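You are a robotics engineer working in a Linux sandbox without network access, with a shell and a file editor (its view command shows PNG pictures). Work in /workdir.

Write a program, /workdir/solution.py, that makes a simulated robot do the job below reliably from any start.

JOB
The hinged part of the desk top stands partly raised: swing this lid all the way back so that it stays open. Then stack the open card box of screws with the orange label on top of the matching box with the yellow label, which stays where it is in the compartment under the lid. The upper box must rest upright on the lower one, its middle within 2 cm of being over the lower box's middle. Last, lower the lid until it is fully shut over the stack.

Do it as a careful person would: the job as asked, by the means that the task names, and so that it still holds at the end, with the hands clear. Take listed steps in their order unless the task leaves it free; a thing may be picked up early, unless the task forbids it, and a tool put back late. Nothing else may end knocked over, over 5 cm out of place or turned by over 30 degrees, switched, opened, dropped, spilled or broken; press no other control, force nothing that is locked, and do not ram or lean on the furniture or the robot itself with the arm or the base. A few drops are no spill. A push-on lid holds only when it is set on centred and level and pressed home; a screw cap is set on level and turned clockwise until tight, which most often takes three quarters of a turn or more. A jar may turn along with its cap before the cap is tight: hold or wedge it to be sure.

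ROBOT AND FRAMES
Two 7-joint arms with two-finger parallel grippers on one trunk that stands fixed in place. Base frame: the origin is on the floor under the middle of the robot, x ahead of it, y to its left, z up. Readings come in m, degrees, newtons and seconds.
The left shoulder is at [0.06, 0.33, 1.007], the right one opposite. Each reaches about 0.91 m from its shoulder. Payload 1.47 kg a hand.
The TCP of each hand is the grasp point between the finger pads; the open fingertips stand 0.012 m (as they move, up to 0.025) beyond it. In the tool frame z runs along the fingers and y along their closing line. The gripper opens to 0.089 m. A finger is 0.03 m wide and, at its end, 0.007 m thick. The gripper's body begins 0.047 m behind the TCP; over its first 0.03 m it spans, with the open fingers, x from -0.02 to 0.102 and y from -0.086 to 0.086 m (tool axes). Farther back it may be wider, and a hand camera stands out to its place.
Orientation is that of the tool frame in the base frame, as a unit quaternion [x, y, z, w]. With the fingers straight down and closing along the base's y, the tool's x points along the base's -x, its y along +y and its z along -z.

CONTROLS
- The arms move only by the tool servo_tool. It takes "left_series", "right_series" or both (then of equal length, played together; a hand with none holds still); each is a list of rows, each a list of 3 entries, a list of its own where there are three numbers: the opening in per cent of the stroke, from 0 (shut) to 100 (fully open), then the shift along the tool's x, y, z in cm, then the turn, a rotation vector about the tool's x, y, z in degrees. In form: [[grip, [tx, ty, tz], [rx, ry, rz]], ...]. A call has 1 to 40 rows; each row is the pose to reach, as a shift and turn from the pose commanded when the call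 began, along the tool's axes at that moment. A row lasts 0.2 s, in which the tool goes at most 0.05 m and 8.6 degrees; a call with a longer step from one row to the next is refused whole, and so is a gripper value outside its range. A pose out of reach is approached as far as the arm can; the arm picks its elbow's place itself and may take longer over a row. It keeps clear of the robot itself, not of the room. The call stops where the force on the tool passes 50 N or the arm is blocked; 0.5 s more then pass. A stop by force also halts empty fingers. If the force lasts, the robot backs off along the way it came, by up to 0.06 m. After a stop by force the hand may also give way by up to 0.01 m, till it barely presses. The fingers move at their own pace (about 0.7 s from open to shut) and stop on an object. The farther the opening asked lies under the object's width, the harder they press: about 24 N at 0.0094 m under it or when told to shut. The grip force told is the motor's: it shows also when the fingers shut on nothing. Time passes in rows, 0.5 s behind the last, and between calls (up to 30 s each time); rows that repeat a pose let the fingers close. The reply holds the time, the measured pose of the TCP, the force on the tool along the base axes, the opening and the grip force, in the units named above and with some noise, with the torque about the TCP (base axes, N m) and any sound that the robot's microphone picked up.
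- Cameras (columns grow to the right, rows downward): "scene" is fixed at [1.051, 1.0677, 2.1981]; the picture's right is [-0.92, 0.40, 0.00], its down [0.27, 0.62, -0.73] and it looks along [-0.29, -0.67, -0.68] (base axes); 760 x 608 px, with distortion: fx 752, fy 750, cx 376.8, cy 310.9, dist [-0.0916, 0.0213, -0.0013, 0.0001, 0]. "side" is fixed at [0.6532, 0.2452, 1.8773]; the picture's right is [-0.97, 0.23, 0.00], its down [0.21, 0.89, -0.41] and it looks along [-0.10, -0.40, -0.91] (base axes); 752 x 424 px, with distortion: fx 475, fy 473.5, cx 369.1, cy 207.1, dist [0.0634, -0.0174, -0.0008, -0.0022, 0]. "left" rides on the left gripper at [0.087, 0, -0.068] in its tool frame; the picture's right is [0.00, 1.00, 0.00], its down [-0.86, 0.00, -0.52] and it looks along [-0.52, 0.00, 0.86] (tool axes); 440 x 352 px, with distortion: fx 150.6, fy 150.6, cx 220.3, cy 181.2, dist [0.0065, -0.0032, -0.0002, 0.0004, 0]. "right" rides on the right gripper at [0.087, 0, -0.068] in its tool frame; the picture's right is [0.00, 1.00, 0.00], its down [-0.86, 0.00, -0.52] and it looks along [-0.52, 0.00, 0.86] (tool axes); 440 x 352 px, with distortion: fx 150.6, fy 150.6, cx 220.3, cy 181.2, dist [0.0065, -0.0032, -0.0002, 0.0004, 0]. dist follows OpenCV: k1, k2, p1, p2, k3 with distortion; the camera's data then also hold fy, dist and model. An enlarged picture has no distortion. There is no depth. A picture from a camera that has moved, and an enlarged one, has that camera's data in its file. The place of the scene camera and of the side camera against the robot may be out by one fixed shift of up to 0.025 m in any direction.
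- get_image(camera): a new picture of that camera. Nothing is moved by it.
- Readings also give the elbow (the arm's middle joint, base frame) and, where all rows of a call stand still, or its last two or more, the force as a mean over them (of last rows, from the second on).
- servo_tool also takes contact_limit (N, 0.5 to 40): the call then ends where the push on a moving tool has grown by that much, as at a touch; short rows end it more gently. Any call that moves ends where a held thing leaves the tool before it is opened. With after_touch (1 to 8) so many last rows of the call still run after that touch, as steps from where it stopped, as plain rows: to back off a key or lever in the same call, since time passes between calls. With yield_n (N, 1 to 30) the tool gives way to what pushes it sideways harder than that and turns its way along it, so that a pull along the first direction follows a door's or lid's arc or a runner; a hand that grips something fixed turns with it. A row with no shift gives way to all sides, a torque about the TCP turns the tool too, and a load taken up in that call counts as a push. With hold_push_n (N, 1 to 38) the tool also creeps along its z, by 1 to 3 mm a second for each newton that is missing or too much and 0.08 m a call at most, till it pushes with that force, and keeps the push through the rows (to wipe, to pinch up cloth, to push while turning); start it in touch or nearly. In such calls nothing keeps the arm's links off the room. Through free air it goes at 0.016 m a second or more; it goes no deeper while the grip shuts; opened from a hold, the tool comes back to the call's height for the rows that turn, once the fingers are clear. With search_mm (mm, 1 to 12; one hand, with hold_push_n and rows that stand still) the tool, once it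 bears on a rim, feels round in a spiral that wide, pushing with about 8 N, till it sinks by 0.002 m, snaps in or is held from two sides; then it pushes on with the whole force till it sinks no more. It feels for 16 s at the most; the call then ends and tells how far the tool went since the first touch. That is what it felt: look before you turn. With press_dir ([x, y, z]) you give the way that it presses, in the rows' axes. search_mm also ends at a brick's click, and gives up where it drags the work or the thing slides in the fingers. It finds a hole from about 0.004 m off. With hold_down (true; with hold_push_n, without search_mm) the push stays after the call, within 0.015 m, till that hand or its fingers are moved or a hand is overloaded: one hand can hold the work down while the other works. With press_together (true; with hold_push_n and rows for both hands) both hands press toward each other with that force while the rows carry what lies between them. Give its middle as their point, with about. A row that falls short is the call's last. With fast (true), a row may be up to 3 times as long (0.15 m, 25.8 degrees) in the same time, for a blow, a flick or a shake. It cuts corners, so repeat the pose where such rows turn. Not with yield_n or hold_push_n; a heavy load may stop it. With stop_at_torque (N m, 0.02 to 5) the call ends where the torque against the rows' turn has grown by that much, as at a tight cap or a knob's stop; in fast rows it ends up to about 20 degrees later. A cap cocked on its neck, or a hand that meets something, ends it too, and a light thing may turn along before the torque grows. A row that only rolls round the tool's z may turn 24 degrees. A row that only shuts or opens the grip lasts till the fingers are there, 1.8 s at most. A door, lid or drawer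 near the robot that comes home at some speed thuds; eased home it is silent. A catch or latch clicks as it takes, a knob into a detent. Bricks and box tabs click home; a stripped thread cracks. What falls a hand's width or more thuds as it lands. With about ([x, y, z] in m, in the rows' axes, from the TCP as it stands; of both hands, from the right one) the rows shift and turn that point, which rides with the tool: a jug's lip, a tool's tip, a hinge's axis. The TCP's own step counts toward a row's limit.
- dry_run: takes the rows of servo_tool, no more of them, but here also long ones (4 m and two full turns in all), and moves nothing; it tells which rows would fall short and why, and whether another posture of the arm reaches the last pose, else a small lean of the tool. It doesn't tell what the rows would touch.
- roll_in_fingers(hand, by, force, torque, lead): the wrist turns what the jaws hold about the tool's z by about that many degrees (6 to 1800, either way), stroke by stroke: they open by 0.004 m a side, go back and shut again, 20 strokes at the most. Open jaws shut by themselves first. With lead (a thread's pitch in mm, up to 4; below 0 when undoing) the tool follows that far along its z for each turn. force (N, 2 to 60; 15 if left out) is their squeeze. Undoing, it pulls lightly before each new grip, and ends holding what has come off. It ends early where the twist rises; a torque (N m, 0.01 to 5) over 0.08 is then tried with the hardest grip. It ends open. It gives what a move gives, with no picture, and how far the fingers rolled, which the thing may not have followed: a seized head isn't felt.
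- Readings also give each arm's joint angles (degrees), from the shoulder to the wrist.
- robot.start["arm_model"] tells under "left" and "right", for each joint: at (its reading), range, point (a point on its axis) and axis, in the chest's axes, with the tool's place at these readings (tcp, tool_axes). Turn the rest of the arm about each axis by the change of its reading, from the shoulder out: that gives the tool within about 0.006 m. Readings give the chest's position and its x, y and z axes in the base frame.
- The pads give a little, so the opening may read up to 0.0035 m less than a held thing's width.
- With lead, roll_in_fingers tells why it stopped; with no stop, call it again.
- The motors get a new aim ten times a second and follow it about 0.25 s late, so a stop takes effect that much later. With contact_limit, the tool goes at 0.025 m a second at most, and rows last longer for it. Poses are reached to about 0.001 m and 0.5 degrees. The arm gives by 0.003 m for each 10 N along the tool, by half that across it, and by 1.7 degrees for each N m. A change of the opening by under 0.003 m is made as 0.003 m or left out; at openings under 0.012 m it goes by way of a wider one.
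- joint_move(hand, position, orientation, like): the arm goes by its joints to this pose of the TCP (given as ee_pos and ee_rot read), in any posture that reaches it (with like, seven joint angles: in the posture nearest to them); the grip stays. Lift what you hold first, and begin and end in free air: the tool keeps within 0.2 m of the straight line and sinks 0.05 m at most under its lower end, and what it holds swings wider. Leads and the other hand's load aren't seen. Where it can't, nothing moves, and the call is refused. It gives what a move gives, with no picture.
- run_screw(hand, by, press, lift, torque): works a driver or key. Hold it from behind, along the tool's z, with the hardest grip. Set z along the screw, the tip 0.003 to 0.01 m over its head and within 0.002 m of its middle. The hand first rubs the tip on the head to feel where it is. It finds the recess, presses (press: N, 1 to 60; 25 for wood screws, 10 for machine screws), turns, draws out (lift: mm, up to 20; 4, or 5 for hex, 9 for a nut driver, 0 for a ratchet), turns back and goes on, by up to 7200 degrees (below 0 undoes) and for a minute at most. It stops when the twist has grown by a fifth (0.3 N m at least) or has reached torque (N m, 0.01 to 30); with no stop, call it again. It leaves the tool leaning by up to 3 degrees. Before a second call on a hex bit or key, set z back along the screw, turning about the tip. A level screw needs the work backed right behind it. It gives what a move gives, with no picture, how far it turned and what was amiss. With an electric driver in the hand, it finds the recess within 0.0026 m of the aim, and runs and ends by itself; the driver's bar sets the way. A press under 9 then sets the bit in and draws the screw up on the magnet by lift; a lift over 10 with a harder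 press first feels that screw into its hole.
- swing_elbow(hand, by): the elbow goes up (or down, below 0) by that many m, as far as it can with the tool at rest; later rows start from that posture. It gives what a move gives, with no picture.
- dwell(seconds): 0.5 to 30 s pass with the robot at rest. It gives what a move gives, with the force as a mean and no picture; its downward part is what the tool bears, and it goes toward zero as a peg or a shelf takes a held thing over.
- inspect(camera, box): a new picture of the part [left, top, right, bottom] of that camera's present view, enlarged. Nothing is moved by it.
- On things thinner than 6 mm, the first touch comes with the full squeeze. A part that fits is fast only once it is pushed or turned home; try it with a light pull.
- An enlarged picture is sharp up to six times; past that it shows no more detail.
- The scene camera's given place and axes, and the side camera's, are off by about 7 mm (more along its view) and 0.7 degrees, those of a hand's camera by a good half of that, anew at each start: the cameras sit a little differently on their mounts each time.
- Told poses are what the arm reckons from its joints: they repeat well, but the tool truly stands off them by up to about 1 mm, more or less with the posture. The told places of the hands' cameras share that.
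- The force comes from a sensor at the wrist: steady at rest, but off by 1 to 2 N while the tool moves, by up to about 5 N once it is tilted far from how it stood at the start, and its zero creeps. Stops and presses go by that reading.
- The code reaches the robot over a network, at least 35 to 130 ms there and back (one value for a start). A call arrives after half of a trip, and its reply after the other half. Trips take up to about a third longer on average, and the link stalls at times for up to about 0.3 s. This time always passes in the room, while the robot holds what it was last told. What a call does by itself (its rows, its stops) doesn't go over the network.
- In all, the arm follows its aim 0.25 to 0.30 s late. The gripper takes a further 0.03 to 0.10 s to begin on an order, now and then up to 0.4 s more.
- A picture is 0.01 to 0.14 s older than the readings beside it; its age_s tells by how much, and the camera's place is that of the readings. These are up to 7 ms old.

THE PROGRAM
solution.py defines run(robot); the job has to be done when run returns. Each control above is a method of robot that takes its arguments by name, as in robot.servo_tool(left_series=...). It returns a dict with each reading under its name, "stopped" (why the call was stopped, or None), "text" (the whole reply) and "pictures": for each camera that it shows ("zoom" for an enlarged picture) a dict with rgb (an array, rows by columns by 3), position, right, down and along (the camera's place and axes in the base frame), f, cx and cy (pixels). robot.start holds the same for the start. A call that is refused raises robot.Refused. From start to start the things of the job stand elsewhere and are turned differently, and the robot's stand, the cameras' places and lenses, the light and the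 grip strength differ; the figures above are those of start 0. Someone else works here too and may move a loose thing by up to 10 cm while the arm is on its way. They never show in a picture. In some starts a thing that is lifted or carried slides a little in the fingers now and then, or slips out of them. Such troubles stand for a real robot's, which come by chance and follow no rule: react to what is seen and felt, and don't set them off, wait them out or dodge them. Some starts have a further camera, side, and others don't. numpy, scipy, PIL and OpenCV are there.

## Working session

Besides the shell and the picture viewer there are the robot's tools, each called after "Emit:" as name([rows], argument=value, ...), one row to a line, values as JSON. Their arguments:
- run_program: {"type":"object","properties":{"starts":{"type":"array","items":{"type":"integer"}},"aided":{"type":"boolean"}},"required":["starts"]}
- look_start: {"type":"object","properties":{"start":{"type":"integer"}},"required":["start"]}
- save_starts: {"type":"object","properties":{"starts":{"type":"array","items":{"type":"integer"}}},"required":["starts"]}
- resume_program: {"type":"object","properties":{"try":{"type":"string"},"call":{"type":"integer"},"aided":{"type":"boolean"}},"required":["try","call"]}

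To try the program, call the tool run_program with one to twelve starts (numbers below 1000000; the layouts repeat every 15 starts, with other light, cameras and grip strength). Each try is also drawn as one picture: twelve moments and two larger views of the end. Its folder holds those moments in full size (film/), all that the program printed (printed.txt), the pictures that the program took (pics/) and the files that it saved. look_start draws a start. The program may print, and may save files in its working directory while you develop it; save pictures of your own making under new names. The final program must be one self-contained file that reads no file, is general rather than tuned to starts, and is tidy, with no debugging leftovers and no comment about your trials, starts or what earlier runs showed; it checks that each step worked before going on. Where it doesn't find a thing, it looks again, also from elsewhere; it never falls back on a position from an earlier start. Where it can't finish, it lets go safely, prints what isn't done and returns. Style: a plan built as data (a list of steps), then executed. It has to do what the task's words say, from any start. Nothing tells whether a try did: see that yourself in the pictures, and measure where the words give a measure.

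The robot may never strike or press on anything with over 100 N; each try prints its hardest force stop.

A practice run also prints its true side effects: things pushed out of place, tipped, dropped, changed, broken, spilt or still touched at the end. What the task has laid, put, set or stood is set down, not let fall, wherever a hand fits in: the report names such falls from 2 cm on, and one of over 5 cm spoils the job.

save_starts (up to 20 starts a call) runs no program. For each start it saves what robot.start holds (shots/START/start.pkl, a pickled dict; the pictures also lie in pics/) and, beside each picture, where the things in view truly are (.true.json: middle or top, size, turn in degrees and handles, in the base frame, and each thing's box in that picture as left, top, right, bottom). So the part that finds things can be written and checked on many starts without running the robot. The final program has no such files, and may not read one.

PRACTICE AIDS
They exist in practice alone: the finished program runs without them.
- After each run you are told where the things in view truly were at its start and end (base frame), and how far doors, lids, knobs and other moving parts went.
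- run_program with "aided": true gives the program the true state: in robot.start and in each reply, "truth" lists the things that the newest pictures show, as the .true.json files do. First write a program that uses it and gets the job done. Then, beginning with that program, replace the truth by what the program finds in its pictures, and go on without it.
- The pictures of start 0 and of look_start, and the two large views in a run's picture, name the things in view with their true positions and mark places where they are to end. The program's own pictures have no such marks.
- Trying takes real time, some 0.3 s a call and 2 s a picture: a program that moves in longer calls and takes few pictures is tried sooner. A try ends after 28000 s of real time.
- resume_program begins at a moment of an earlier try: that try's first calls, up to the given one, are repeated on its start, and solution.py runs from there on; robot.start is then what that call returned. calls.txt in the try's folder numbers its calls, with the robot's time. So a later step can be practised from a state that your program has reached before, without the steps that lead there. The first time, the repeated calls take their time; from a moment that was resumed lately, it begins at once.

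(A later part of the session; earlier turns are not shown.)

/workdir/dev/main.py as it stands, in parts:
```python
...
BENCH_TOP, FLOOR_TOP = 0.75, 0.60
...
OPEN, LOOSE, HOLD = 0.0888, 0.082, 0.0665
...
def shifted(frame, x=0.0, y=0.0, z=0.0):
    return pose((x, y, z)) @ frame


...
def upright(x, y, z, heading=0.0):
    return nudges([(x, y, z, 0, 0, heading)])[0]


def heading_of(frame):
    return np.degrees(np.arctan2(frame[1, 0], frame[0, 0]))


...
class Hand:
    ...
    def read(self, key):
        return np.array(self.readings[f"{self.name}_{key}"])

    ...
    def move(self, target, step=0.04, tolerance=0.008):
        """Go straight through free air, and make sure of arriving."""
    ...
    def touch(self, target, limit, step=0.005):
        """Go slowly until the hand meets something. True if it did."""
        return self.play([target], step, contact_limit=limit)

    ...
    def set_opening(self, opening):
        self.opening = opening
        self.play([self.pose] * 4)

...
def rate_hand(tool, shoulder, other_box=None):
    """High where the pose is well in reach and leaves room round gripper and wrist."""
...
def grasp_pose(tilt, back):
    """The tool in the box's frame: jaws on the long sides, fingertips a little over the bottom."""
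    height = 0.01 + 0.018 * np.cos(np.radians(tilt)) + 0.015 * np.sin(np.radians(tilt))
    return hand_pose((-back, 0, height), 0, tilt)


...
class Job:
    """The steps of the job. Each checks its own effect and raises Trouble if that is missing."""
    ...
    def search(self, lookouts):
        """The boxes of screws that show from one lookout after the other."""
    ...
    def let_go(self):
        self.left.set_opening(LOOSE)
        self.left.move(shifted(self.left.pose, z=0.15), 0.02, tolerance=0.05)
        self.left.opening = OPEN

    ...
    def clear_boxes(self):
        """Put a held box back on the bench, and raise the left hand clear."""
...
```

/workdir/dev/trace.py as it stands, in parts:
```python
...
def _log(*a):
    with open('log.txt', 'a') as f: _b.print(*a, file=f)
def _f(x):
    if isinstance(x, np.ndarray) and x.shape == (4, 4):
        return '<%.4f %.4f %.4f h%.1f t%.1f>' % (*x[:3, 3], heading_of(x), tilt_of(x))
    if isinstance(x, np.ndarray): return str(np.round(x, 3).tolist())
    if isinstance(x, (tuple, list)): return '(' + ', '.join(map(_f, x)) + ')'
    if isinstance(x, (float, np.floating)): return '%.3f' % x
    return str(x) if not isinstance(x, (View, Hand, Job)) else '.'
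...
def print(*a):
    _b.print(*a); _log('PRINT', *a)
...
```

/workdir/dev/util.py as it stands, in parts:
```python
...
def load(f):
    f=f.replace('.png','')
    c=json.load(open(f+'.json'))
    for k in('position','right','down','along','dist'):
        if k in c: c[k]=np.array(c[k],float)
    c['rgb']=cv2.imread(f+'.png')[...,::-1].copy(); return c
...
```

```bash
cd /workdir && cat > dev/summ.py <<'E'
import sys,re,glob,ast,collections
import numpy as np
msgs=collections.Counter()
for d in sorted(sum((glob.glob(a) for a in sys.argv[1:]),[])):
    L=open(d+'/log.txt').read().split('\n'); step=None; F={}; qs=[]; out=[]
    for l in L:
        if l.startswith('STEP'): step=l[5:]
        m=re.match(r'\s+\d+ (\w+) (\w) [\d.]+ n\d+ p (\[.*?\]) F (\[.*?\]) w ([\d.]+) ([-\d.]+) q (\[.*?\]) ?(.*)',l)
        if m:
            f=np.linalg.norm(ast.literal_eval(m[4])); F[step]=max(F.get(step,0),f)
            if m[8].strip(): msgs[(step,re.sub(r'[-\d.]+','#',m[8].strip())[:150])]+=1
            if step.startswith('carry') and m[2]=='l': grip=(m[5],m[6])
    g=lambda p:[x for l in L for x in re.findall(p,l)]
    fits=g(r'(\[[^\]]*\]) card ([\d.]+) steel ([\d.]+) (True|False)')
    print(d[5:],'cal',g(r'camera_error.*-> (\[.*?\])') and '', 'desk',g(r'search_desk.*, ([\d.]+)\)'),'lid',[round(float(x),1) for x in g(r'lid_angle  -> ([\d.]+)')],
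      'rim',[sorted(ast.literal_eval(a))[1] if o=='True' else 'x' for a,_,_,o in fits],'jaw',[round(float(x),2) for x in g(r'track_between.*, ([\d.]+)\)')],
      'foot',[round(float(x),2) for x in g(r'track_foot.*, ([-\d.]+)\)')],'Fmax %.0f'%max(F.values()),grip, g(r'PRINT (Could.*)'))
for k,v in msgs.most_common(): print(v,k)
E
python dev/summ.py 'runs/011_*'
```

```text
011_start114 cal  desk ['40.877'] lid [80.0, 36.0, 0.0] rim [0.98, 0.95, 0.66, 0.95] jaw [0.7, 0.95, 0.85, 0.81, 0.82] foot [0.95, 0.65] Fmax 16 ('0.0707', '14.9') []
011_start115 cal  desk ['37.413'] lid [80.0, 36.0, 0.0] rim [0.97, 0.82, 0.84, 0.93] jaw [0.7, 0.96, 0.71, 0.72, 0.77] foot [0.96, 0.82] Fmax 14 ('0.0708', '16.9') []
011_start116 cal  desk ['36.792'] lid [80.0, 36.0, 0.0] rim [0.94, 0.9, 0.77, 0.96] jaw [0.66, 0.95, 0.7, 0.72, 0.59] foot [0.95, 0.65] Fmax 18 ('0.0711', '12.7') []
011_start117 cal  desk ['38.872'] lid [80.0, 35.5, 0.0] rim [1.0, 0.93, 0.69, 0.97] jaw [0.66, 0.93, 0.85, 0.83, 0.82] foot [0.98, 0.76] Fmax 16 ('0.0711', '16.0') []
011_start118 cal  desk ['37.440'] lid [80.0, 36.0, 1.0] rim [0.91, 0.93, 0.57, 0.94] jaw [0.75, 0.97, 0.66, 0.67, 0.64] foot [0.95, 0.41] Fmax 17 ('0.0708', '14.8') []
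011_start119 cal  desk ['38.327'] lid [80.0, 35.5, 0.0] rim [0.89, 0.85, 0.75, 0.89] jaw [0.57, 0.9, 0.6, 0.66, 0.64] foot [0.97, 0.79] Fmax 14 ('0.0712', '10.3') []
011_start120 cal  desk ['39.158'] lid [80.0, 35.5, 0.0] rim [0.98, 0.95, 0.87, 0.95] jaw [0.71, 0.97, 0.75, 0.8, 0.71] foot [0.97, 0.86] Fmax 18 ('0.0712', '12.3') []
011_start121 cal  desk ['38.011'] lid [80.0, 36.5, 0.0] rim [0.96, 0.92, 0.78, 0.86] jaw [0.65, 0.59, 0.57, 0.6, 0.62] foot [0.95, 0.79] Fmax 16 ('0.0707', '15.2') []
011_start122 cal  desk ['37.062'] lid [80.0, 35.5, 0.0] rim [0.98, 0.88, 0.6, 0.98] jaw [0.68, 0.83, 0.64, 0.66, 0.66] foot [0.95, 0.62] Fmax 15 ('0.0709', '17.3') []
011_start123 cal  desk ['38.394'] lid [80.0, 36.0, 0.0] rim [0.89, 0.94, 0.8, 0.94] jaw [0.59, 0.71, 0.65, 0.65, 0.61] foot [0.92, 0.72] Fmax 17 ('0.0712', '9.6') []
10 ('swing the lid back', 'stopped in row # (right hand): the force on the tool changed by as much as was asked; the commanded pose now')
10 ('ease the lid shut', 'stopped in row # (right hand): the force on the tool changed by as much as was asked; the commanded pose now')
7 ('ease the lid shut', 'stopped in row # (right hand): the force on the tool changed by as much as was asked; the commanded pose now l')
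6 ('set it on the lower box', 'stopped in row # (left hand): the force on the tool changed by as much as was asked; the commanded pose now l')
4 ('set it on the lower box', 'stopped in row # (left hand): the force on the tool changed by as much as was asked; the commanded pose now li')
```

```bash
cd /workdir && cat > dev/moved.py <<'E'
import sys,re,glob,json,pickle,numpy as np
sys.path.insert(0,'dev')
from main import *
def P(t): a=[float(x) for x in re.findall(r'-?[\d.]+',t)]; return upright(*a[:4])
TR={}
for k in range(15):
    T={}
    for f in glob.glob(f'shots/{k}/**/*.true.json',recursive=True):
        j=json.load(open(f)); j=j if isinstance(j,list) else j.get('things',j)
        for t in j: T[t['name']]=t
    TR[k]=T
UP={0:(.737,.116),1:(.622,.183),2:(.637,.26),3:(.609,.188),4:(.681,.27),5:(.637,.32),6:(.631,.131),7:(.544,.311),8:(.503,.232),9:(.633,.17),10:(.645,.236),11:(.693,.327),12:(.587,.269),13:(.546,.224),14:(.575,.241)}
for d in sorted(sum((glob.glob(a) for a in sys.argv[1:]),[])):
    n=int(d.split('start')[1])
    for l in open(d+'/log.txt'):
        m=re.search(r'desk (<.*?>).* lower (<.*?>) upper (<.*?>)',l)
        if m:
            D,L,U=map(P,m.groups()); print(n,(1000*((D@U)[:2,3]-UP[n%15])).round(),round(heading_of(D@U),1),end=' | '); break
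E
python dev/moved.py 'runs/009*' 'runs/01[01]_*'; cat runs/011_start114/printed.txt; tail -5 runs/011_start114/calls.txt | cut -c1-200
```

```text
100 [1. 0.] 0.0 | 105 [-0.  0.] 0.0 | 106 [-1.  2.] -0.2 | 107 [1. 2.] 0.0 | 108 [1. 2.] 0.2 | 109 [-2. -1.] 0.0 | 110 [0. 1.] 0.2 | 111 [0. 2.] 0.2 | 112 [-0.  1.] -0.8 | 113 [-1.  3.] 0.3 | 114 [-2. -2.] 0.0 | 115 [ 1. -1.] -0.2 | 116 [-2. -1.] 0.2 | 117 [-0. -2.] -0.5 | 118 [-0.  0.] 0.5 | 119 [-0. -1.] 0.2 | 120 [ 1. -0.] 0.2 | 121 [-1.  1.] -0.3 | 122 [-0. -1.] -0.3 | 123 [-2.  2.] 0.2 | The boxes are stacked and the lid is shut.
77 155.2 s servo_tool
78 157.4 s servo_tool
79 160.4 s servo_tool
80 163.2 s servo_tool
81 163.3 s get_image
```

```bash
cd /workdir && cat > dev/faults.py <<'E'


# ======== dev fault injection
import os as _os, json as _json
def _which(robot):
    plan = _json.load(open('/workdir/dev/fault.json'))
    for k, v in plan.items():
        if ('start' + k) in _os.getcwd(): return v
    return plan.get('*')
_done = set()
def _once(tag):
    if tag in _done: return False
    _done.add(tag); return True
def _relocate(job, box, dx, dy, dh):
    keep = job.upper, job.lower, job.bench_spot
    job.upper = box
    if box[2, 3] < 0.62: job.lower = upright(0.3, -0.25, FLOOR_TOP)
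    h = job.left
    best = None
    for b in (box, box @ upright(0, 0, 0, 180)):
        for tilt in range(10, 50, 5):
            g = grasp_pose(tilt, 0.0); to = shifted(b @ upright(0, 0, 0, dh), dx, dy)
            v = rate_hand(b @ g, job.shoulder) + rate_hand(to @ g, job.shoulder) - abs(heading_of(b)) / 100
            if best is None or v > best[0]: best = v, b, g, to
    _, b, g, to = best
    h.move(shifted(b @ g, z=max(0.08, 0.88 - (b @ g)[2, 3]))); h.move(shifted(b @ g, z=0.06)); h.touch(b @ g, 6); h.set_opening(HOLD)
    h.move(shifted(h.pose, z=0.012), 0.008); h.move(shifted(to @ g, z=0.012), 0.01); h.touch(shifted(to @ g, z=-0.006), 3, 0.002)
    job.let_go(); job.clear_boxes()
    job.upper, job.lower, job.bench_spot = keep
    _log('FAULT relocated to', _f(to))
def _slip(job):
    job.left.set_opening(LOOSE); job.left.set_opening(HOLD); _log('FAULT slip')
_run2 = run
def run(robot):
    F = _which(robot); _log('FAULT', F, _os.getcwd())
    pick, carry, over, opn, seat, ease, draw = Job.pick_up, Job.carry, Job.carry_over, Job.open_lid, Job.set_on_stack, Job.ease_lid_shut, Job.draw_lid_forward
    def pick_up(s):
        if F[0] == 'upper' and _once(1): _relocate(s, s.upper, *F[1:])
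        if F[0] == 'lower' and _once(1): _relocate(s, s.lower, *F[1:])
        pick(s)
    def carry_(s):
        if F[0] == 'slip' and _once(1):
            s.left.move(shifted(s.left.pose, z=F[1] - 0.02), 0.008); _slip(s)
        carry(s)
    def seat_(s):
        if F[0] == 'off' and _once(1): s.seat = shifted(s.seat, *F[1:])
        if F[0] == 'drop' and _once(1):
            s.left.move(shifted(s.seat, z=F[1]) @ s.grasp, 0.015); _slip(s)
        seat(s)
    def open_(s):
        if F[-2:-1] == ['open'] and _once(2): s.angle += F[-1]
        opn(s)
    def ease_(s):
        if F[-2:-1] == ['ease'] and _once(2): s.angle += F[-1]
        ease(s)
    Job.pick_up, Job.carry, Job.set_on_stack, Job.open_lid, Job.ease_lid_shut = pick_up, carry_, seat_, open_, ease_
    _run2(robot)
E
cat > dev/fault.json <<'E'
{"*": ["slip", 0.04]}
E
cat > dev/mkf.sh <<'E'
cd /workdir; cat dev/main.py dev/trace.py dev/faults.py > solution.py; python -c "import solution"
E
sh dev/mkf.sh
```

```text
(no output)
```

Emit:
run_program(starts=[124])

```text
start 124: the program ran to its end; ended at 198 s after 105 calls; force stops 0; side effects: none; picture: runs/012_start124/film.png
truly, at the start (base frame, m): hinged desk lid middle [0.813, -0.23, 0.916], turned to 38.0 degrees (shut 0.0, open 80.0); box of hinge screws middle [0.681, 0.27, 0.772], turned -90.0 degrees; box of wood screws middle [0.746, -0.082, 0.622], turned -44.0 degrees
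truly, at the end (base frame, m): hinged desk lid middle [0.75, -0.23, 0.729], turned to -0.0 degrees (shut 0.0, open 80.0); box of hinge screws middle [0.746, -0.082, 0.667], turned -109.0 degrees; box of wood screws middle [0.746, -0.082, 0.622], turned -44.0 degrees; pencil middle [0.67, 0.405, 0.754], turned 3.0 degrees; steel dish middle [0.83, 0.35, 0.77], turned -90.0 degrees; sanding block middle [0.84, 0.18, 0.765], turned -85.0 degrees
truly, parts that move: hinged desk lid turns from 0 (shut) to 80 (open) degrees: 38 at the start, -0 to 80 on the way, -0 at the end; lid stay tube turns from -5 (shut) to 60 (open) degrees: 14.8 at the start, -0.1 to 14.8 on the way, -0.1 at the end; lid stay rod slides from -5 (shut) to 160 (open) mm: 119.4 at the start, -0.1 to 119.4 on the way, -0.1 at the end
Could not carry it over the lower box: the box is not in the fingers.
The boxes are stacked and the lid is shut.
```

```bash
cd /workdir && grep -n FAULT runs/012_start124/log.txt; sed -n '/STEP carry/,/STEP pick/p' runs/012_start124/log.txt | head -24 | cut -c1-200; tail -3 runs/012_start124/calls.txt
```

```text
1:FAULT ['slip', 0.04] /workdir/runs/012_start124
65:FAULT slip
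STEP carry it over the lower box
   38 servo l 75.4 n4 p [0.6814, 0.2716, 0.8235] F [-0.5, 0.1, -0.9] w 0.0712 11.3 q [2, 28, -3, 117, -52, -1, 53] 
   39 servo l 77.1 n4 p [0.6814, 0.2717, 0.8234] F [-0.7, 0.1, 0.0] w 0.0816 0.1 q [2, 28, -3, 117, -52, -1, 53] 
   40 servo l 78.8 n4 p [0.6814, 0.2716, 0.8234] F [-0.6, 0.1, 0.0] w 0.0668 0.0 q [2, 29, -3, 117, -52, -1, 53] 
FAULT slip
   41 servo l 79.9 n2 p [0.6814, 0.2716, 0.8234] F [-0.7, 0.1, 0.0] w 0.0668 0.0 q [2, 29, -3, 117, -52, -1, 53] 
   42 servo l 84.4 n19 p [0.7455, -0.0805, 0.8217] F [-0.9, 0.1, 0.2] w 0.0668 0.0 q [21, 59, 17, 66, -44, 26, 40] 
PRINT Could not carry it over the lower box: the box is not in the fingers.
  => False desk <0.5530 -0.2270 0.0000 h0.2 t0.0> angle 80.000 lower <0.1925 0.1450 0.6000 h46.0 t0.0> upper <0.1302 0.4976 0.7500 h0.0 t0.0> seat <0.1925 0.1450 0.6450 h-20.0 t0.0>
STEP get clear
   43 servo l 86.1 n5 p [0.7452, -0.0806, 0.8994] F [-1.0, 0.0, -0.2] w 0.0816 0.0 q [19, 52, 20, 66, -40, 32, 36] 
  => True desk <0.5530 -0.2270 0.0000 h0.2 t0.0> angle 80.000 lower <0.1925 0.1450 0.6000 h46.0 t0.0> upper <0.1302 0.4976 0.7500 h0.0 t0.0> seat <0.1925 0.1450 0.6450 h-20.0 t0.0>
STEP find the lower box
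   44 get_image {'camera': 'right'}
   45 inspect {'camera': 'right', 'box': [132, 80, 218, 149]}
  * track_foot  -> (<0.1925 0.1450 0.6000 h46.0 t0.0>, 0.975) [0.1s]
  => True desk <0.5530 -0.2270 0.0000 h0.2 t0.0> angle 80.000 lower <0.1925 0.1450 0.6000 h46.0 t0.0> upper <0.1302 0.4976 0.7500 h0.0 t0.0> seat <0.1925 0.1450 0.6450 h-20.0 t0.0>
STEP find the upper box
   46 servo l 89.2 n10 p [0.6012, 0.2137, 0.9808] F [-0.8, 0.1, -0.1] w 0.0889 0.0 q [-12, 0, 26, 123, -11, 32, 21] 
   47 get_image {'camera': 'left'}
   48 inspect {'camera': 'left', 'box': [134, 101, 248, 193]}
    fit <0.1319 0.4940 0.7500 h-2.5 t0.0> <0.1311 0.4933 0.7500 h-3.0 t0.0> [0.82, 0.91, 0.97, 0.99] card 0.78 steel 0.23 True
  => True desk <0.5530 -0.2270 0.0000 h0.2 t0.0> angle 80.000 lower <0.1925 0.1450 0.6000 h46.0 t0.0> upper <0.1311 0.4933 0.7500 h-3.0 t0.0> seat <0.1925 0.1450 0.6450 h-20.0 t0.0>
STEP pick up the upper box
103 194.9 s servo_tool
104 197.8 s servo_tool
105 197.9 s get_image
```

```bash
cd /workdir && cat > dev/fault.json <<'E'
{"125": ["slip", 0.02], "126": ["upper", 0.05, 0.06, 35], "127": ["lower", 0.04, 0.03, 15], "128": ["off", 0.012, 0.012], "129": ["drop", 0.03],
 "130": ["upper", 0.03, 0.02, -60], "131": ["lower", 0.015, 0.0, 0], "132": ["drop", 0.14], "133": ["none", "open", 8], "134": ["none", "ease", -7], "*": ["none"]}
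E
```

```text
(no output)
```

Emit:
run_program(starts=[125,126,127,128,129,130,131,132,133,134])

```text
start 125: the program ran to its end; ended at 162 s after 84 calls; force stops 0; side effects: none; picture: runs/013_start125/film.png
truly, at the start (base frame, m): hinged desk lid middle [0.813, -0.13, 0.916], turned to 38.0 degrees (shut 0.0, open 80.0); box of hinge screws middle [0.637, 0.32, 0.772], turned -90.0 degrees; box of wood screws middle [0.698, 0.091, 0.622], turned 70.0 degrees
truly, at the end (base frame, m): hinged desk lid middle [0.75, -0.13, 0.729], turned to -0.0 degrees (shut 0.0, open 80.0); box of hinge screws middle [0.698, 0.087, 0.667], turned -55.0 degrees; box of wood screws middle [0.698, 0.091, 0.622], turned 70.0 degrees; pencil middle [0.67, 0.505, 0.754], turned 3.0 degrees; cross screwdriver middle [0.68, 0.59, 0.765], turned -10.0 degrees; steel dish middle [0.83, 0.45, 0.77], turned -90.0 degrees; sanding block middle [0.84, 0.28, 0.765], turned -85.0 degrees
truly, parts that move: hinged desk lid turns from 0 (shut) to 80 (open) degrees: 38 at the start, -0 to 80 on the way, -0 at the end; lid stay tube turns from -5 (shut) to 60 (open) degrees: 14.8 at the start, 14.8 to 14.8 on the way, 14.8 at the end; lid stay rod slides from -5 (shut) to 160 (open) mm: 119.4 at the start, 119.4 to 119.4 on the way, 119.4 at the end
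The boxes are stacked and the lid is shut.

start 126: the program ran to its end; ended at 183 s after 99 calls; force stops 0; side effects: none; picture: runs/013_start126/film.png
truly, at the start (base frame, m): hinged desk lid middle [0.813, -0.23, 0.916], turned to 38.0 degrees (shut 0.0, open 80.0); box of hinge screws middle [0.631, 0.131, 0.772], turned -90.0 degrees; box of wood screws middle [0.722, -0.03, 0.622], turned -71.0 degrees
truly, at the end (base frame, m): hinged desk lid middle [0.75, -0.23, 0.729], turned to -0.0 degrees (shut 0.0, open 80.0); box of hinge screws middle [0.72, -0.032, 0.667], turned -79.0 degrees; box of wood screws middle [0.722, -0.03, 0.622], turned -71.0 degrees; pencil middle [0.67, 0.405, 0.754], turned 3.0 degrees; steel dish middle [0.83, 0.35, 0.77], turned -90.0 degrees; sanding block middle [0.84, 0.18, 0.765], turned -85.0 degrees
truly, parts that move: hinged desk lid turns from 0 (shut) to 80 (open) degrees: 38 at the start, -0 to 80 on the way, -0 at the end; lid stay tube turns from -5 (shut) to 60 (open) degrees: 14.8 at the start, -0.1 to 14.8 on the way, -0.1 at the end; lid stay rod slides from -5 (shut) to 160 (open) mm: 119.4 at the start, -0.1 to 119.4 on the way, -0.1 at the end
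Could not pick up the upper box: the box is no longer where it stood.
The boxes are stacked and the lid is shut.

start 127: the program ran to its end; ended at 236 s after 139 calls; force stops 0; side effects: screws was pushed out of place; picture: runs/013_start127/film.png
truly, at the start (base frame, m): hinged desk lid middle [0.763, -0.18, 0.916], turned to 38.0 degrees (shut 0.0, open 80.0); box of hinge screws middle [0.544, 0.311, 0.772], turned -90.0 degrees; box of wood screws middle [0.602, -0.061, 0.622], turned -101.0 degrees
truly, at the end (base frame, m): hinged desk lid middle [0.7, -0.18, 0.729], turned to -0.0 degrees (shut 0.0, open 80.0); box of hinge screws middle [0.641, -0.026, 0.667], turned -120.0 degrees; box of wood screws middle [0.643, -0.028, 0.622], turned -86.0 degrees; pencil middle [0.62, 0.455, 0.754], turned 3.0 degrees; steel dish middle [0.78, 0.4, 0.77], turned -90.0 degrees; sanding block middle [0.79, 0.23, 0.765], turned -85.0 degrees
truly, parts that move: hinged desk lid turns from 0 (shut) to 80 (open) degrees: 38 at the start, -0 to 80 on the way, -0 at the end; lid stay tube turns from -5 (shut) to 60 (open) degrees: 14.8 at the start, -0.1 to 14.8 on the way, -0.1 at the end; lid stay rod slides from -5 (shut) to 160 (open) mm: 119.4 at the start, -0.1 to 119.4 on the way, -0.1 at the end
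Could not carry it over the lower box: the lower box is no longer where it stood.
The boxes are stacked and the lid is shut.

start 128: the program ran to its end; ended at 187 s after 113 calls; force stops 0; side effects: none; picture: runs/013_start128/film.png
truly, at the start (base frame, m): hinged desk lid middle [0.713, -0.13, 0.916], turned to 38.0 degrees (shut 0.0, open 80.0); box of hinge screws middle [0.503, 0.232, 0.772], turned -90.0 degrees; box of wood screws middle [0.601, -0.016, 0.622], turned -167.0 degrees
truly, at the end (base frame, m): hinged desk lid middle [0.898, -0.13, 1.029], turned to 80.0 degrees (shut 0.0, open 80.0); box of hinge screws middle [0.612, -0.001, 0.667], turned -109.0 degrees; box of wood screws middle [0.601, -0.016, 0.622], turned -167.0 degrees; wide heat-shrink sleeve middle [0.761, 0.624, 0.757], turned -88.0 degrees; wide heat-shrink sleeve middle [0.747, 0.628, 0.757], turned -90.0 degrees; wide heat-shrink sleeve middle [0.773, 0.632, 0.757], turned -92.0 degrees; wide heat-shrink sleeve middle [0.733, 0.632, 0.757], turned -92.0 degrees; sleeve tray middle [0.76, 0.63, 0.758], turned -90.0 degrees; wide heat-shrink sleeve middle [0.787, 0.628, 0.757], turned -90.0 degrees; tape measure middle [0.86, 0.48, 0.783], turned -80.0 degrees; steel dish middle [0.73, 0.45, 0.77], turned -90.0 degrees; light bar middle [0.855, 0.745, 0.755], turned -90.0 degrees; cross screwdriver middle [0.58, 0.59, 0.765], turned -10.0 degrees; pencil middle [0.57, 0.505, 0.754], turned 3.0 degrees; soldering iron rest middle [0.75, 0.829, 0.777], turned -86.0 degrees; wax tin middle [0.86, 0.37, 0.76], turned -90.0 degrees
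truly, parts that move: hinged desk lid turns from 0 (shut) to 80 (open) degrees: 38 at the start, 38 to 80 on the way, 80 at the end; lid stay tube turns from -5 (shut) to 60 (open) degrees: 14.8 at the start, 14.8 to 14.8 on the way, 14.8 at the end; lid stay rod slides from -5 (shut) to 160 (open) mm: 119.4 at the start, 119.4 to 119.4 on the way, 119.4 at the end; spare switch rocker turns from -8 (shut) to 8 (open) degrees: -8 at the start, -8 to -8 on the way, -8 at the end
Could not confirm the stack: the upper box stands off the middle.
Could not pick up the upper box: the box is no longer where it stood.
Could not pick up the upper box: the box is no longer where it stood.
Could not pick up the upper box: the box is no longer where it stood.
Could not pick up the upper box: the box is no longer where it stood.
Not done: pick up the upper box; carry it over the lower box; set it on the lower box; confirm the stack; take the hands out of the lid's way; draw the lid forward; ease the lid shut.

start 129: the program ran to its end; ended at 160 s after 86 calls; force stops 0; side effects: none; picture: runs/013_start129/film.png
truly, at the start (base frame, m): hinged desk lid middle [0.813, -0.28, 0.916], turned to 38.0 degrees (shut 0.0, open 80.0); box of hinge screws middle [0.633, 0.17, 0.772], turned -90.0 degrees; box of wood screws middle [0.613, -0.117, 0.622], turned -158.0 degrees
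truly, at the end (base frame, m): hinged desk lid middle [0.75, -0.28, 0.729], turned to -0.0 degrees (shut 0.0, open 80.0); box of hinge screws middle [0.612, -0.118, 0.667], turned -110.0 degrees; box of wood screws middle [0.614, -0.116, 0.622], turned -158.0 degrees; pencil middle [0.67, 0.355, 0.754], turned 3.0 degrees; cross screwdriver middle [0.68, 0.44, 0.765], turned -10.0 degrees; steel dish middle [0.83, 0.3, 0.77], turned -90.0 degrees; sanding block middle [0.84, 0.13, 0.765], turned -85.0 degrees
truly, parts that move: hinged desk lid turns from 0 (shut) to 80 (open) degrees: 38 at the start, -0 to 80 on the way, -0 at the end; lid stay tube turns from -5 (shut) to 60 (open) degrees: 14.8 at the start, -0.1 to 14.8 on the way, -0.1 at the end; lid stay rod slides from -5 (shut) to 160 (open) mm: 119.4 at the start, -0.1 to 119.4 on the way, -0.1 at the end
The boxes are stacked and the lid is shut.

start 130: the program ran to its end; ended at 198 s after 103 calls; force stops 0; side effects: none; picture: runs/013_start130/film.png
truly, at the start (base frame, m): hinged desk lid middle [0.863, -0.18, 0.916], turned to 38.0 degrees (shut 0.0, open 80.0); box of hinge screws middle [0.645, 0.236, 0.772], turned -90.0 degrees; box of wood screws middle [0.819, -0.033, 0.622], turned 24.0 degrees
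truly, at the end (base frame, m): hinged desk lid middle [0.8, -0.18, 0.729], turned to -0.0 degrees (shut 0.0, open 80.0); box of hinge screws middle [0.817, -0.034, 0.667], turned -110.0 degrees; box of wood screws middle [0.819, -0.033, 0.622], turned 24.0 degrees; steel dish middle [0.88, 0.4, 0.77], turned -90.0 degrees; sanding block middle [0.89, 0.23, 0.765], turned -85.0 degrees
truly, parts that move: hinged desk lid turns from 0 (shut) to 80 (open) degrees: 38 at the start, -0 to 80 on the way, -0 at the end; lid stay tube turns from -5 (shut) to 60 (open) degrees: 14.8 at the start, 14.8 to 14.8 on the way, 14.8 at the end; lid stay rod slides from -5 (shut) to 160 (open) mm: 119.4 at the start, 119.4 to 119.4 on the way, 119.4 at the end
Could not pick up the upper box: the box is no longer where it stood.
The boxes are stacked and the lid is shut.

start 131: the program ran to its end; ended at 231 s after 137 calls; force stops 0; side effects: none; picture: runs/013_start131/film.png
truly, at the start (base frame, m): hinged desk lid middle [0.813, -0.23, 0.916], turned to 38.0 degrees (shut 0.0, open 80.0); box of hinge screws middle [0.693, 0.327, 0.772], turned -90.0 degrees; box of wood screws middle [0.632, -0.012, 0.622], turned 99.0 degrees
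truly, at the end (base frame, m): hinged desk lid middle [0.75, -0.23, 0.729], turned to -0.0 degrees (shut 0.0, open 80.0); box of hinge screws middle [0.645, -0.013, 0.667], turned -49.0 degrees; box of wood screws middle [0.647, -0.012, 0.622], turned 99.0 degrees; pencil middle [0.67, 0.405, 0.754], turned 3.0 degrees; cross screwdriver middle [0.68, 0.49, 0.765], turned -10.0 degrees; steel dish middle [0.83, 0.35, 0.77], turned -90.0 degrees; sanding block middle [0.84, 0.18, 0.765], turned -85.0 degrees
truly, parts that move: hinged desk lid turns from 0 (shut) to 80 (open) degrees: 38 at the start, -0 to 80 on the way, -0 at the end; lid stay tube turns from -5 (shut) to 60 (open) degrees: 14.8 at the start, -0.1 to 14.8 on the way, -0.1 at the end; lid stay rod slides from -5 (shut) to 160 (open) mm: 119.4 at the start, -0.1 to 119.4 on the way, -0.1 at the end
Could not carry it over the lower box: the lower box is no longer where it stood.
The boxes are stacked and the lid is shut.

start 132: the program ran to its end; ended at 279 s after 179 calls; force stops 0; side effects: none; picture: runs/013_start132/film.png
truly, at the start (base frame, m): hinged desk lid middle [0.763, -0.23, 0.916], turned to 38.0 degrees (shut 0.0, open 80.0); box of hinge screws middle [0.587, 0.269, 0.772], turned -90.0 degrees; box of wood screws middle [0.557, -0.034, 0.622], turned -162.0 degrees
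truly, at the end (base frame, m): hinged desk lid middle [0.7, -0.23, 0.729], turned to -0.0 degrees (shut 0.0, open 80.0); box of hinge screws middle [0.555, -0.031, 0.667], turned -70.0 degrees; box of wood screws middle [0.553, -0.033, 0.622], turned -164.0 degrees; pencil middle [0.62, 0.405, 0.754], turned 3.0 degrees; cross screwdriver middle [0.63, 0.49, 0.765], turned -10.0 degrees; steel dish middle [0.78, 0.35, 0.77], turned -90.0 degrees; wooden stick middle [0.56, 0.66, 0.752], turned -76.0 degrees; spare switch rocker middle [0.647, 0.646, 0.762], turned to -8.0 degrees (shut -8.0, open 8.0); spare rocker switch middle [0.657, 0.65, 0.76], turned -65.0 degrees; wide heat-shrink sleeve middle [0.783, 0.532, 0.757], turned -92.0 degrees; sanding block middle [0.79, 0.18, 0.765], turned -85.0 degrees; wide heat-shrink sleeve middle [0.797, 0.528, 0.757], turned -90.0 degrees
truly, parts that move: hinged desk lid turns from 0 (shut) to 80 (open) degrees: 38 at the start, -0 to 80 on the way, -0 at the end; lid stay tube turns from -5 (shut) to 60 (open) degrees: 14.8 at the start, -0.1 to 14.8 on the way, -0.1 at the end; lid stay rod slides from -5 (shut) to 160 (open) mm: 119.4 at the start, -0.1 to 119.4 on the way, -0.1 at the end; spare switch rocker turns from -8 (shut) to 8 (open) degrees: -8 at the start, -8 to -8 on the way, -8 at the end
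Could not set it on the lower box: the box is not in the fingers.
Could not carry it over the lower box: the lower box is no longer where it stood.
The boxes are stacked and the lid is shut.

start 133: the program ran to its end; ended at 166 s after 90 calls; force stops 1, the hardest at 93 N; side effects: none; picture: runs/013_start133/film.png
truly, at the start (base frame, m): hinged desk lid middle [0.763, -0.18, 0.916], turned to 38.0 degrees (shut 0.0, open 80.0); box of hinge screws middle [0.546, 0.224, 0.772], turned -90.0 degrees; box of wood screws middle [0.604, -0.065, 0.622], turned 78.0 degrees
truly, at the end (base frame, m): hinged desk lid middle [0.7, -0.18, 0.729], turned to -0.0 degrees (shut 0.0, open 80.0); box of hinge screws middle [0.605, -0.066, 0.667], turned -134.0 degrees; box of wood screws middle [0.604, -0.065, 0.622], turned 78.0 degrees; steel dish middle [0.78, 0.4, 0.77], turned -90.0 degrees; sanding block middle [0.79, 0.23, 0.765], turned -85.0 degrees
truly, parts that move: hinged desk lid turns from 0 (shut) to 80 (open) degrees: 38 at the start, -0 to 80 on the way, -0 at the end; lid stay tube turns from -5 (shut) to 60 (open) degrees: 14.8 at the start, -0.1 to 14.8 on the way, -0.1 at the end; lid stay rod slides from -5 (shut) to 160 (open) mm: 119.4 at the start, -0.1 to 119.4 on the way, -0.1 at the end
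Could not swing the lid back: the fingers did not get under the lid.
The boxes are stacked and the lid is shut.

start 134: the program ran to its end; ended at 171 s after 90 calls; force stops 0; side effects: none; picture: runs/013_start134/film.png
truly, at the start (base frame, m): hinged desk lid middle [0.763, -0.28, 0.916], turned to 38.0 degrees (shut 0.0, open 80.0); box of hinge screws middle [0.575, 0.241, 0.772], turned -90.0 degrees; box of wood screws middle [0.698, -0.182, 0.622], turned 75.0 degrees
truly, at the end (base frame, m): hinged desk lid middle [0.7, -0.28, 0.729], turned to -0.0 degrees (shut 0.0, open 80.0); box of hinge screws middle [0.697, -0.181, 0.667], turned -135.0 degrees; box of wood screws middle [0.698, -0.182, 0.622], turned 75.0 degrees; pencil middle [0.62, 0.355, 0.754], turned 3.0 degrees; cross screwdriver middle [0.63, 0.44, 0.765], turned -10.0 degrees; steel dish middle [0.78, 0.3, 0.77], turned -90.0 degrees; wooden stick middle [0.56, 0.61, 0.752], turned -76.0 degrees; spare rocker switch middle [0.657, 0.6, 0.76], turned -65.0 degrees; wide heat-shrink sleeve middle [0.783, 0.482, 0.757], turned -92.0 degrees; wide heat-shrink sleeve middle [0.797, 0.478, 0.757], turned -90.0 degrees; sanding block middle [0.79, 0.13, 0.765], turned -85.0 degrees
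truly, parts that move: hinged desk lid turns from 0 (shut) to 80 (open) degrees: 38 at the start, -0 to 80 on the way, -0 at the end; lid stay tube turns from -5 (shut) to 60 (open) degrees: 14.4 at the start, -0.1 to 14.8 on the way, -0.1 at the end; lid stay rod slides from -5 (shut) to 160 (open) mm: 45 at the start, -0.1 to 119.4 on the way, -0.1 at the end
Could not ease the lid shut: the hand met the lid too early.
The boxes are stacked and the lid is shut.
```

```bash
cd /workdir && sed -n '/STEP confirm/,$p' runs/013_start128/log.txt | grep -v "get_image\|inspect\|False$" | head -34 | cut -c1-190; echo; sed -n '/STEP swing/,/STEP point/p' runs/013_start133/log.txt | head -12 | cut -c1-260; echo; sed -n '/FAULT slip/,/STEP confirm/p' runs/013_start132/log.txt | grep "STEP\|track\|PRINT\|True$" | cut -c1-170
```

```text
STEP confirm the stack
    fit <0.1589 0.1277 0.6450 h-20.0 t0.0> <0.1588 0.1286 0.6450 h-19.5 t0.0> [1.0, 0.77, 0.78, 0.65] card 0.83 steel 0.22 True
PRINT Could not confirm the stack: the upper box stands off the middle.
  => False desk <0.4550 -0.1290 0.0000 h0.2 t0.0> angle 80.000 lower <0.1469 0.1157 0.6000 h-77.5 t0.0> upper <0.1588 0.1286 0.6450 h-19.5 t0.0> seat <0.1589 0.1277 0.6450 h-20.0 t0.0>
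STEP get clear
   54 servo l 96.2 n5 p [0.613, -0.0013, 0.8996] F [0.0, 1.1, 0.1] w 0.0887 0.0 q [2, 32, 36, 95, -30, 46, 30] 
  => True desk <0.4550 -0.1290 0.0000 h0.2 t0.0> angle 80.000 lower <0.1469 0.1157 0.6000 h-77.5 t0.0> upper <0.1588 0.1286 0.6450 h-19.5 t0.0> seat <0.1589 0.1277 0.6450 h-20.0 t0.0>
STEP find the upper box
   55 servo l 98.9 n10 p [0.5027, 0.3109, 0.9809] F [0.1, 1.0, 0.6] w 0.0887 0.0 q [-19, -23, 22, 145, 13, 32, -6] 
   60 servo l 106.6 n5 p [0.5529, 0.4221, 0.9303] F [0.6, 1.2, 1.4] w 0.0887 0.0 q [-28, -6, 18, 143, 7, 13, -5] 
    fit <0.3375 0.7289 0.7500 h89.5 t0.0> <0.3044 0.7228 0.7500 h179.5 t0.0> [0.51, 0.47, 0.53, -0.0] card 0.26 steel 0.10 True
  => True desk <0.4550 -0.1290 0.0000 h0.2 t0.0> angle 80.000 lower <0.1469 0.1157 0.6000 h-77.5 t0.0> upper <0.3044 0.7228 0.7500 h179.5 t0.0> seat <0.1589 0.1277 0.6450 h-20.0 t0.0>
STEP pick up the upper box
  * choose_grasp  -> (<0.3044 0.7228 0.7500 h-0.5 t0.0>, <0.0000 0.0000 0.0313 h0.0 t165.0>) [0.2s]
   65 servo l 114.7 n8 p [0.7556, 0.5948, 0.8694] F [0.3, 0.2, 0.5] w 0.0887 0.0 q [-30, 53, 13, 59, -5, 54, -21] 
   66 servo l 115.9 n3 p [0.7566, 0.5955, 0.846] F [0.2, 0.6, 0.6] w 0.0887 0.0 q [-29, 55, 12, 60, -6, 52, -20] 
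    fit <0.3044 0.7228 0.7500 h-0.5 t0.0> <0.3200 0.7410 0.7500 h-90.0 t0.0> [-0.01, 0.7, 0.72, 0.66] card 0.32 steel 0.08 True
PRINT Could not pick up the upper box: the box is no longer where it stood.
  => False desk <0.4550 -0.1290 0.0000 h0.2 t0.0> angle 80.000 lower <0.1469 0.1157 0.6000 h-77.5 t0.0> upper <0.3044 0.7228 0.7500 h-0.5 t0.0> seat <0.1589 0.1277 0.6450 h-20.0 t0.0>
STEP get clear
   69 servo l 117.9 n4 p [0.7558, 0.5954, 0.9008] F [0.2, 0.7, 0.8] w 0.0887 0.1 q [-29, 52, 12, 56, -5, 59, -20] 
  => True desk <0.4550 -0.1290 0.0000 h0.2 t0.0> angle 80.000 lower <0.1469 0.1157 0.6000 h-77.5 t0.0> upper <0.3044 0.7228 0.7500 h-0.5 t0.0> seat <0.1589 0.1277 0.6450 h-20.0 t0.0>
STEP find the upper box
   70 servo l 120.8 n11 p [0.5032, 0.3106, 0.98] F [0.2, 0.9, 1.0] w 0.0887 0.0 q [-23, -23, 26, 145, 16, 32, -9] 
   75 servo l 128.7 n5 p [0.5528, 0.4223, 0.9303] F [0.6, 1.1, 1.1] w 0.0887 0.0 q [-33, -6, 23, 143, 8, 13, -6] 
    fit <0.3379 0.7298 0.7500 h-90.0 t0.0> <0.3045 0.7230 0.7500 h-0.5 t0.0> [0.41, 0.54, -0.0, 0.55] card 0.26 steel 0.11 True
  => True desk <0.4550 -0.1290 0.0000 h0.2 t0.0> angle 80.000 lower <0.1469 0.1157 0.6000 h-77.5 t0.0> upper <0.3045 0.7230 0.7500 h-0.5 t0.0> seat <0.1589 0.1277 0.6450 h-20.0 t0.0>
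STEP pick up the upper box
  * choose_grasp  -> (<0.3045 0.7230 0.7500 h-0.5 t0.0>, <0.0000 0.0000 0.0313 h0.0 t165.0>) [0.2s]
   79 servo l 136.7 n8 p [0.7575, 0.5944, 0.8698] F [0.4, 0.7, 0.8] w 0.0887 0.0 q [-30, 54, 15, 58, -7, 56, -20] 
   80 servo l 137.9 n3 p [0.7559, 0.5949, 0.8457] F [0.2, 0.8, 0.4] w 0.0887 0.1 q [-30, 55, 15, 60, -7, 52, -20] 
    fit <0.3045 0.7230 0.7500 h-0.5 t0.0> <0.3193 0.7409 0.7500 h90.0 t0.0> [0.61, -0.01, 0.63, 0.74] card 0.31 steel 0.06 True
PRINT Could not pick up the upper box: the box is no longer where it stood.
  => False desk <0.4550 -0.1290 0.0000 h0.2 t0.0> angle 80.000 lower <0.1469 0.1157 0.6000 h-77.5 t0.0> upper <0.3045 0.7230 0.7500 h-0.5 t0.0> seat <0.1589 0.1277 0.6450 h-20.0 t0.0>

STEP swing the lid back
   10 servo r 20.0 n8 p [0.4718, -0.2258, 0.9905] F [1.2, 1.8, 0.9] w 0.0 0.1 q [14, -19, 26, 162, -114, 64, -27] stopped in row 8 (right hand): the force on the tool passed its limit at 93 N (the readings are from after the
   11 dwell r 21.0 n0 p [0.4717, -0.2258, 0.9907] F [1.0, 1.8, 1.1] w 0.0 0.1 q [14, -19, 26, 162, -114, 64, -27] 
   12 servo r 22.2 n2 p [0.4703, -0.2238, 0.9845] F [-9.2, 1.2, 8.6] w 0.0 0.0 q [14, -16, 28, 163, -115, 69, -25] 
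   13 servo r 23.2 n15 p [0.4698, -0.2237, 0.9842] F [-3.7, 1.3, 5.9] w 0.0 0.0 q [14, -16, 28, 163, -115, 68, -25] stopped in row 2 (right hand): the force on the tool changed by as much as was asked; the commanded pose now l
PRINT Could not swing the lid back: the fingers did not get under the lid.
  => False desk <0.5080 -0.1830 0.0000 h0.5 t0.0> angle 45.750 lower None upper None seat None
STEP get clear
   14 servo r 24.9 n5 p [0.4041, -0.2037, 0.982] F [1.3, 1.9, 1.0] w 0.0 0.1 q [24, -25, 35, 169, -97, 70, -29] 
   15 servo r 27.1 n8 p [0.3882, -0.2248, 1.1704] F [1.1, 0.7, 0.7] w 0.0 0.0 q [42, -49, -1, 138, -41, 69, -115] 
   16 get_image {'camera': 'right'}
  * lid_angle  -> 37.000 [0.1s]

PRINT Could not set it on the lower box: the box is not in the fingers.
STEP get clear
STEP find the lower box
  * track_foot  -> (<0.0475 0.2063 0.6000 h-72.0 t0.0>, 0.493) [0.1s]
    fit <0.0475 0.2069 0.6000 h-74.5 t0.0> <0.0565 0.2082 0.6000 h-155.0 t0.0> [0.41, 0.96, 0.99, 0.14] card 0.61 steel 0.30 True
    fit <0.0355 0.1984 0.6000 h-64.5 t0.0> <0.0338 0.1976 0.6000 h-66.5 t0.0> [0.32, 0.95, -0.26, 0.6] card 0.71 steel 0.26 True
STEP find the upper box
    fit <0.0563 0.2034 0.6450 h25.0 t0.0> <0.0554 0.2034 0.6450 h25.0 t0.0> [0.93, 0.92, 0.96, 0.98] card 0.68 steel 0.28 True
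STEP pick up the upper box
    fit <0.0554 0.2034 0.6450 h25.0 t0.0> <0.0559 0.2032 0.6450 h25.0 t0.0> [0.99, 0.69, 0.99, 0.93] card 0.63 steel 0.17 True
  * track_between_jaws  -> (<0.0552 0.2029 0.6428 h25.0 t0.0>, 0.749) [0.5s]
  * track_between_jaws  -> (<0.0559 0.2039 0.6645 h25.4 t0.3>, 0.962) [0.5s]
STEP carry it over the lower box
  * track_between_jaws  -> (<0.0566 0.2109 0.7888 h-89.8 t0.5>, 0.649) [0.7s]
  * track_foot  -> (<0.0558 0.2096 0.6000 h-155.0 t0.0>, 0.493) [0.1s]
PRINT Could not carry it over the lower box: the lower box is no longer where it stood.
STEP get clear
  * track_between_jaws  -> (<0.0855 0.5103 0.7841 h0.5 t2.0>, 0.770) [0.7s]
  * track_between_jaws  -> (<0.0834 0.5100 0.7797 h0.4 t0.2>, 0.783) [0.7s]
  * track_between_jaws  -> (<0.0839 0.5098 0.7500 h0.4 t0.3>, 0.744) [0.7s]
STEP find the lower box
  * track_foot  -> (<0.0557 0.2099 0.6000 h-155.0 t0.0>, 0.465) [0.1s]
    fit <0.0494 0.2085 0.6000 h-73.5 t0.0> <0.0479 0.2081 0.6000 h-73.5 t0.0> [1.0, 1.0, 1.0, 0.99] card 0.75 steel 0.32 True
    fit <0.0480 0.2075 0.6000 h-73.5 t0.0> <0.0469 0.2072 0.6000 h-73.5 t0.0> [1.0, 1.0, 0.93, 1.0] card 0.70 steel 0.29 True
STEP find the upper box
    fit <0.0834 0.5111 0.7500 h0.5 t0.0> <0.0830 0.5104 0.7500 h0.5 t0.0> [0.87, 0.88, 0.9, 0.98] card 0.68 steel 0.29 True
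STEP pick up the upper box
    fit <0.0830 0.5104 0.7500 h0.5 t0.0> <0.0823 0.5107 0.7500 h1.0 t0.0> [0.85, 0.15, 0.75, 0.9] card 0.62 steel 0.21 True
  * track_between_jaws  -> (<0.0819 0.5107 0.7470 h1.0 t1.0>, 0.700) [0.6s]
  * track_between_jaws  -> (<0.0815 0.5112 0.7697 h1.2 t0.4>, 0.913) [0.7s]
STEP carry it over the lower box
  * track_between_jaws  -> (<0.0488 0.2080 0.7870 h20.1 t1.2>, 0.742) [0.6s]
  * track_foot  -> (<0.0479 0.2081 0.6000 h-73.5 t0.0>, 0.967) [0.1s]
STEP set it on the lower box
  * track_between_jaws  -> (<0.0481 0.2077 0.6742 h19.8 t0.4>, 0.720) [0.7s]
  * track_between_jaws  -> (<0.0488 0.2083 0.6463 h19.7 t1.0>, 0.681) [0.8s]
  * track_foot  -> (<0.0481 0.2074 0.6000 h-73.5 t0.0>, 0.624) [0.1s]
STEP confirm the stack
```

```bash
cd /workdir && python - <<'E'
import re,glob,ast,numpy as np
rows=[]
for d in sorted(glob.glob('runs/01[123]_*')):
    for l in open(d+'/log.txt'):
        if l.startswith('STEP'): step=l[5:].strip()
        m=re.search(r'> (<.*?>) (\[[^\]]*\]) card ([-\d.]+) steel ([\d.]+) (True|False)',l)
        if m: s=np.array(ast.literal_eval(m[2])); rows.append((step,d[-3:],s,float(m[3]),float(m[4]),m[5],m[1]))
for st in ('find the lower box','find the upper box','pick up the upper box','confirm the stack'):
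    R=[r for r in rows if r[0]==st and np.sort(r[2])[1]>0.15]
    R.sort(key=lambda r:r[2].mean()+r[2].min())
    print(st,len(R))
    for r in R[:14 if 'upper box' in st and 'find' in st else 8]: print('  ',r[1],r[2],'mean %.2f'%r[2].mean(),r[3],r[4],r[5],r[6][:22])
T=[r for r in rows if r[2].mean()>0.7]; print('card',min(r[3] for r in T),max(r[3] for r in T),'steel',min(r[4] for r in T),max(r[4] for r in T))
E
```

```text
find the lower box 29
   132 [ 0.32  0.95 -0.26  0.6 ] mean 0.40 0.71 0.26 True <0.0338 0.1976 0.6000 
   131 [ 0.38  0.19 -0.01  0.33] mean 0.22 0.23 0.15 False <0.1228 0.2241 0.6000 
   132 [0.41 0.96 0.99 0.14] mean 0.62 0.61 0.3 True <0.0565 0.2082 0.6000 
   127 [0.74 1.   0.3  0.97] mean 0.75 0.54 0.31 True <0.1363 0.1564 0.6000 
   134 [0.56 0.88 0.99 0.97] mean 0.85 0.65 0.31 True <0.1912 0.1022 0.6000 
   128 [0.61 0.94 0.88 0.97] mean 0.85 0.76 0.2 True <0.1469 0.1157 0.6000 
   124 [0.84 0.97 1.   0.89] mean 0.93 0.76 0.2 True <0.1925 0.1450 0.6000 
   119 [0.92 0.89 0.98 0.87] mean 0.92 0.7 0.28 True <0.1908 0.1026 0.6000 
find the upper box 34
   128 [ 0.47  0.46  0.57 -0.01] mean 0.37 0.26 0.12 True <0.3045 0.7232 0.7500 
   128 [ 0.41  0.54 -0.    0.55] mean 0.38 0.26 0.11 True <0.3045 0.7230 0.7500 
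   128 [ 0.47  0.47 -0.    0.56] mean 0.38 0.26 0.12 True <0.3045 0.7229 0.7500 
   128 [ 0.51  0.47  0.53 -0.  ] mean 0.38 0.26 0.1 True <0.3044 0.7228 0.7500 
   128 [ 0.95  0.4  -0.02  0.26] mean 0.40 0.25 0.09 False <0.3185 0.7140 0.7500 
   128 [ 0.95  0.43 -0.01  0.27] mean 0.41 0.25 0.09 False <0.3185 0.7144 0.7500 
   127 [1.   0.95 0.7  0.99] mean 0.91 0.61 0.3 True <0.0370 0.4948 0.7500 
   130 [0.98 0.77 0.85 0.77] mean 0.84 0.61 0.29 True <0.0423 0.4161 0.7500 
   127 [1.   0.93 0.72 1.  ] mean 0.91 0.63 0.31 True <0.0381 0.4951 0.7500 
   131 [0.77 0.84 0.9  0.97] mean 0.87 0.56 0.32 True <0.1406 0.5566 0.7500 
   131 [0.78 0.91 0.91 0.97] mean 0.89 0.56 0.33 True <0.1409 0.5566 0.7500 
   115 [1.   0.94 0.82 0.81] mean 0.89 0.7 0.26 True <0.0386 0.4141 0.7500 
   134 [0.82 0.82 0.93 0.98] mean 0.89 0.65 0.31 True <0.0711 0.5223 0.7500 
   124 [0.8  0.9  0.97 0.99] mean 0.92 0.78 0.22 True <0.1295 0.4973 0.7500 
pick up the upper box 32
   124 [ 0.79  0.57 -0.25  0.92] mean 0.51 0.78 0.15 True <0.1302 0.4976 0.7500 
   126 [ 0.32 -0.06  0.54  0.61] mean 0.35 0.68 0.15 True <0.0936 0.3999 0.7500 
   128 [ 0.61 -0.01  0.63  0.74] mean 0.49 0.31 0.06 True <0.3193 0.7409 0.7500 
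   128 [-0.01  0.64  0.76  0.6 ] mean 0.50 0.29 0.06 True <0.3196 0.7410 0.7500 
   128 [ 0.68 -0.01  0.64  0.73] mean 0.51 0.31 0.04 True <0.3197 0.7407 0.7500 
   128 [-0.01  0.7   0.72  0.66] mean 0.52 0.32 0.08 True <0.3200 0.7410 0.7500 
   124 [0.88 0.43 0.19 0.82] mean 0.58 0.75 0.13 True <0.1315 0.4948 0.7500 
   123 [0.8  0.82 0.12 0.87] mean 0.65 0.58 0.19 True <0.0542 0.4195 0.7500 
confirm the stack 21
   124 [0.86 0.57 0.91 0.94] mean 0.82 0.81 0.22 True <0.1946 0.1451 0.6450 
   121 [1.   0.95 0.86 0.56] mean 0.84 0.77 0.24 True <0.1644 0.1150 0.6450 
   128 [1.   0.77 0.78 0.65] mean 0.80 0.83 0.22 True <0.1588 0.1286 0.6450 
   130 [0.84 0.81 0.92 0.65] mean 0.80 0.65 0.24 True <0.2150 0.1466 0.6450 
   134 [0.88 0.71 0.9  0.85] mean 0.83 0.62 0.28 True <0.1912 0.1016 0.6450 
   116 [0.99 0.77 0.99 0.96] mean 0.93 0.7 0.24 True <0.0746 0.2188 0.6450 
   115 [0.93 0.95 0.95 0.81] mean 0.91 0.72 0.28 True <0.2133 0.1438 0.6450 
   125 [1.   0.8  0.99 0.98] mean 0.94 0.69 0.3 True <0.1442 0.2161 0.6450 
card 0.54 0.87 steel 0.17 0.34
```

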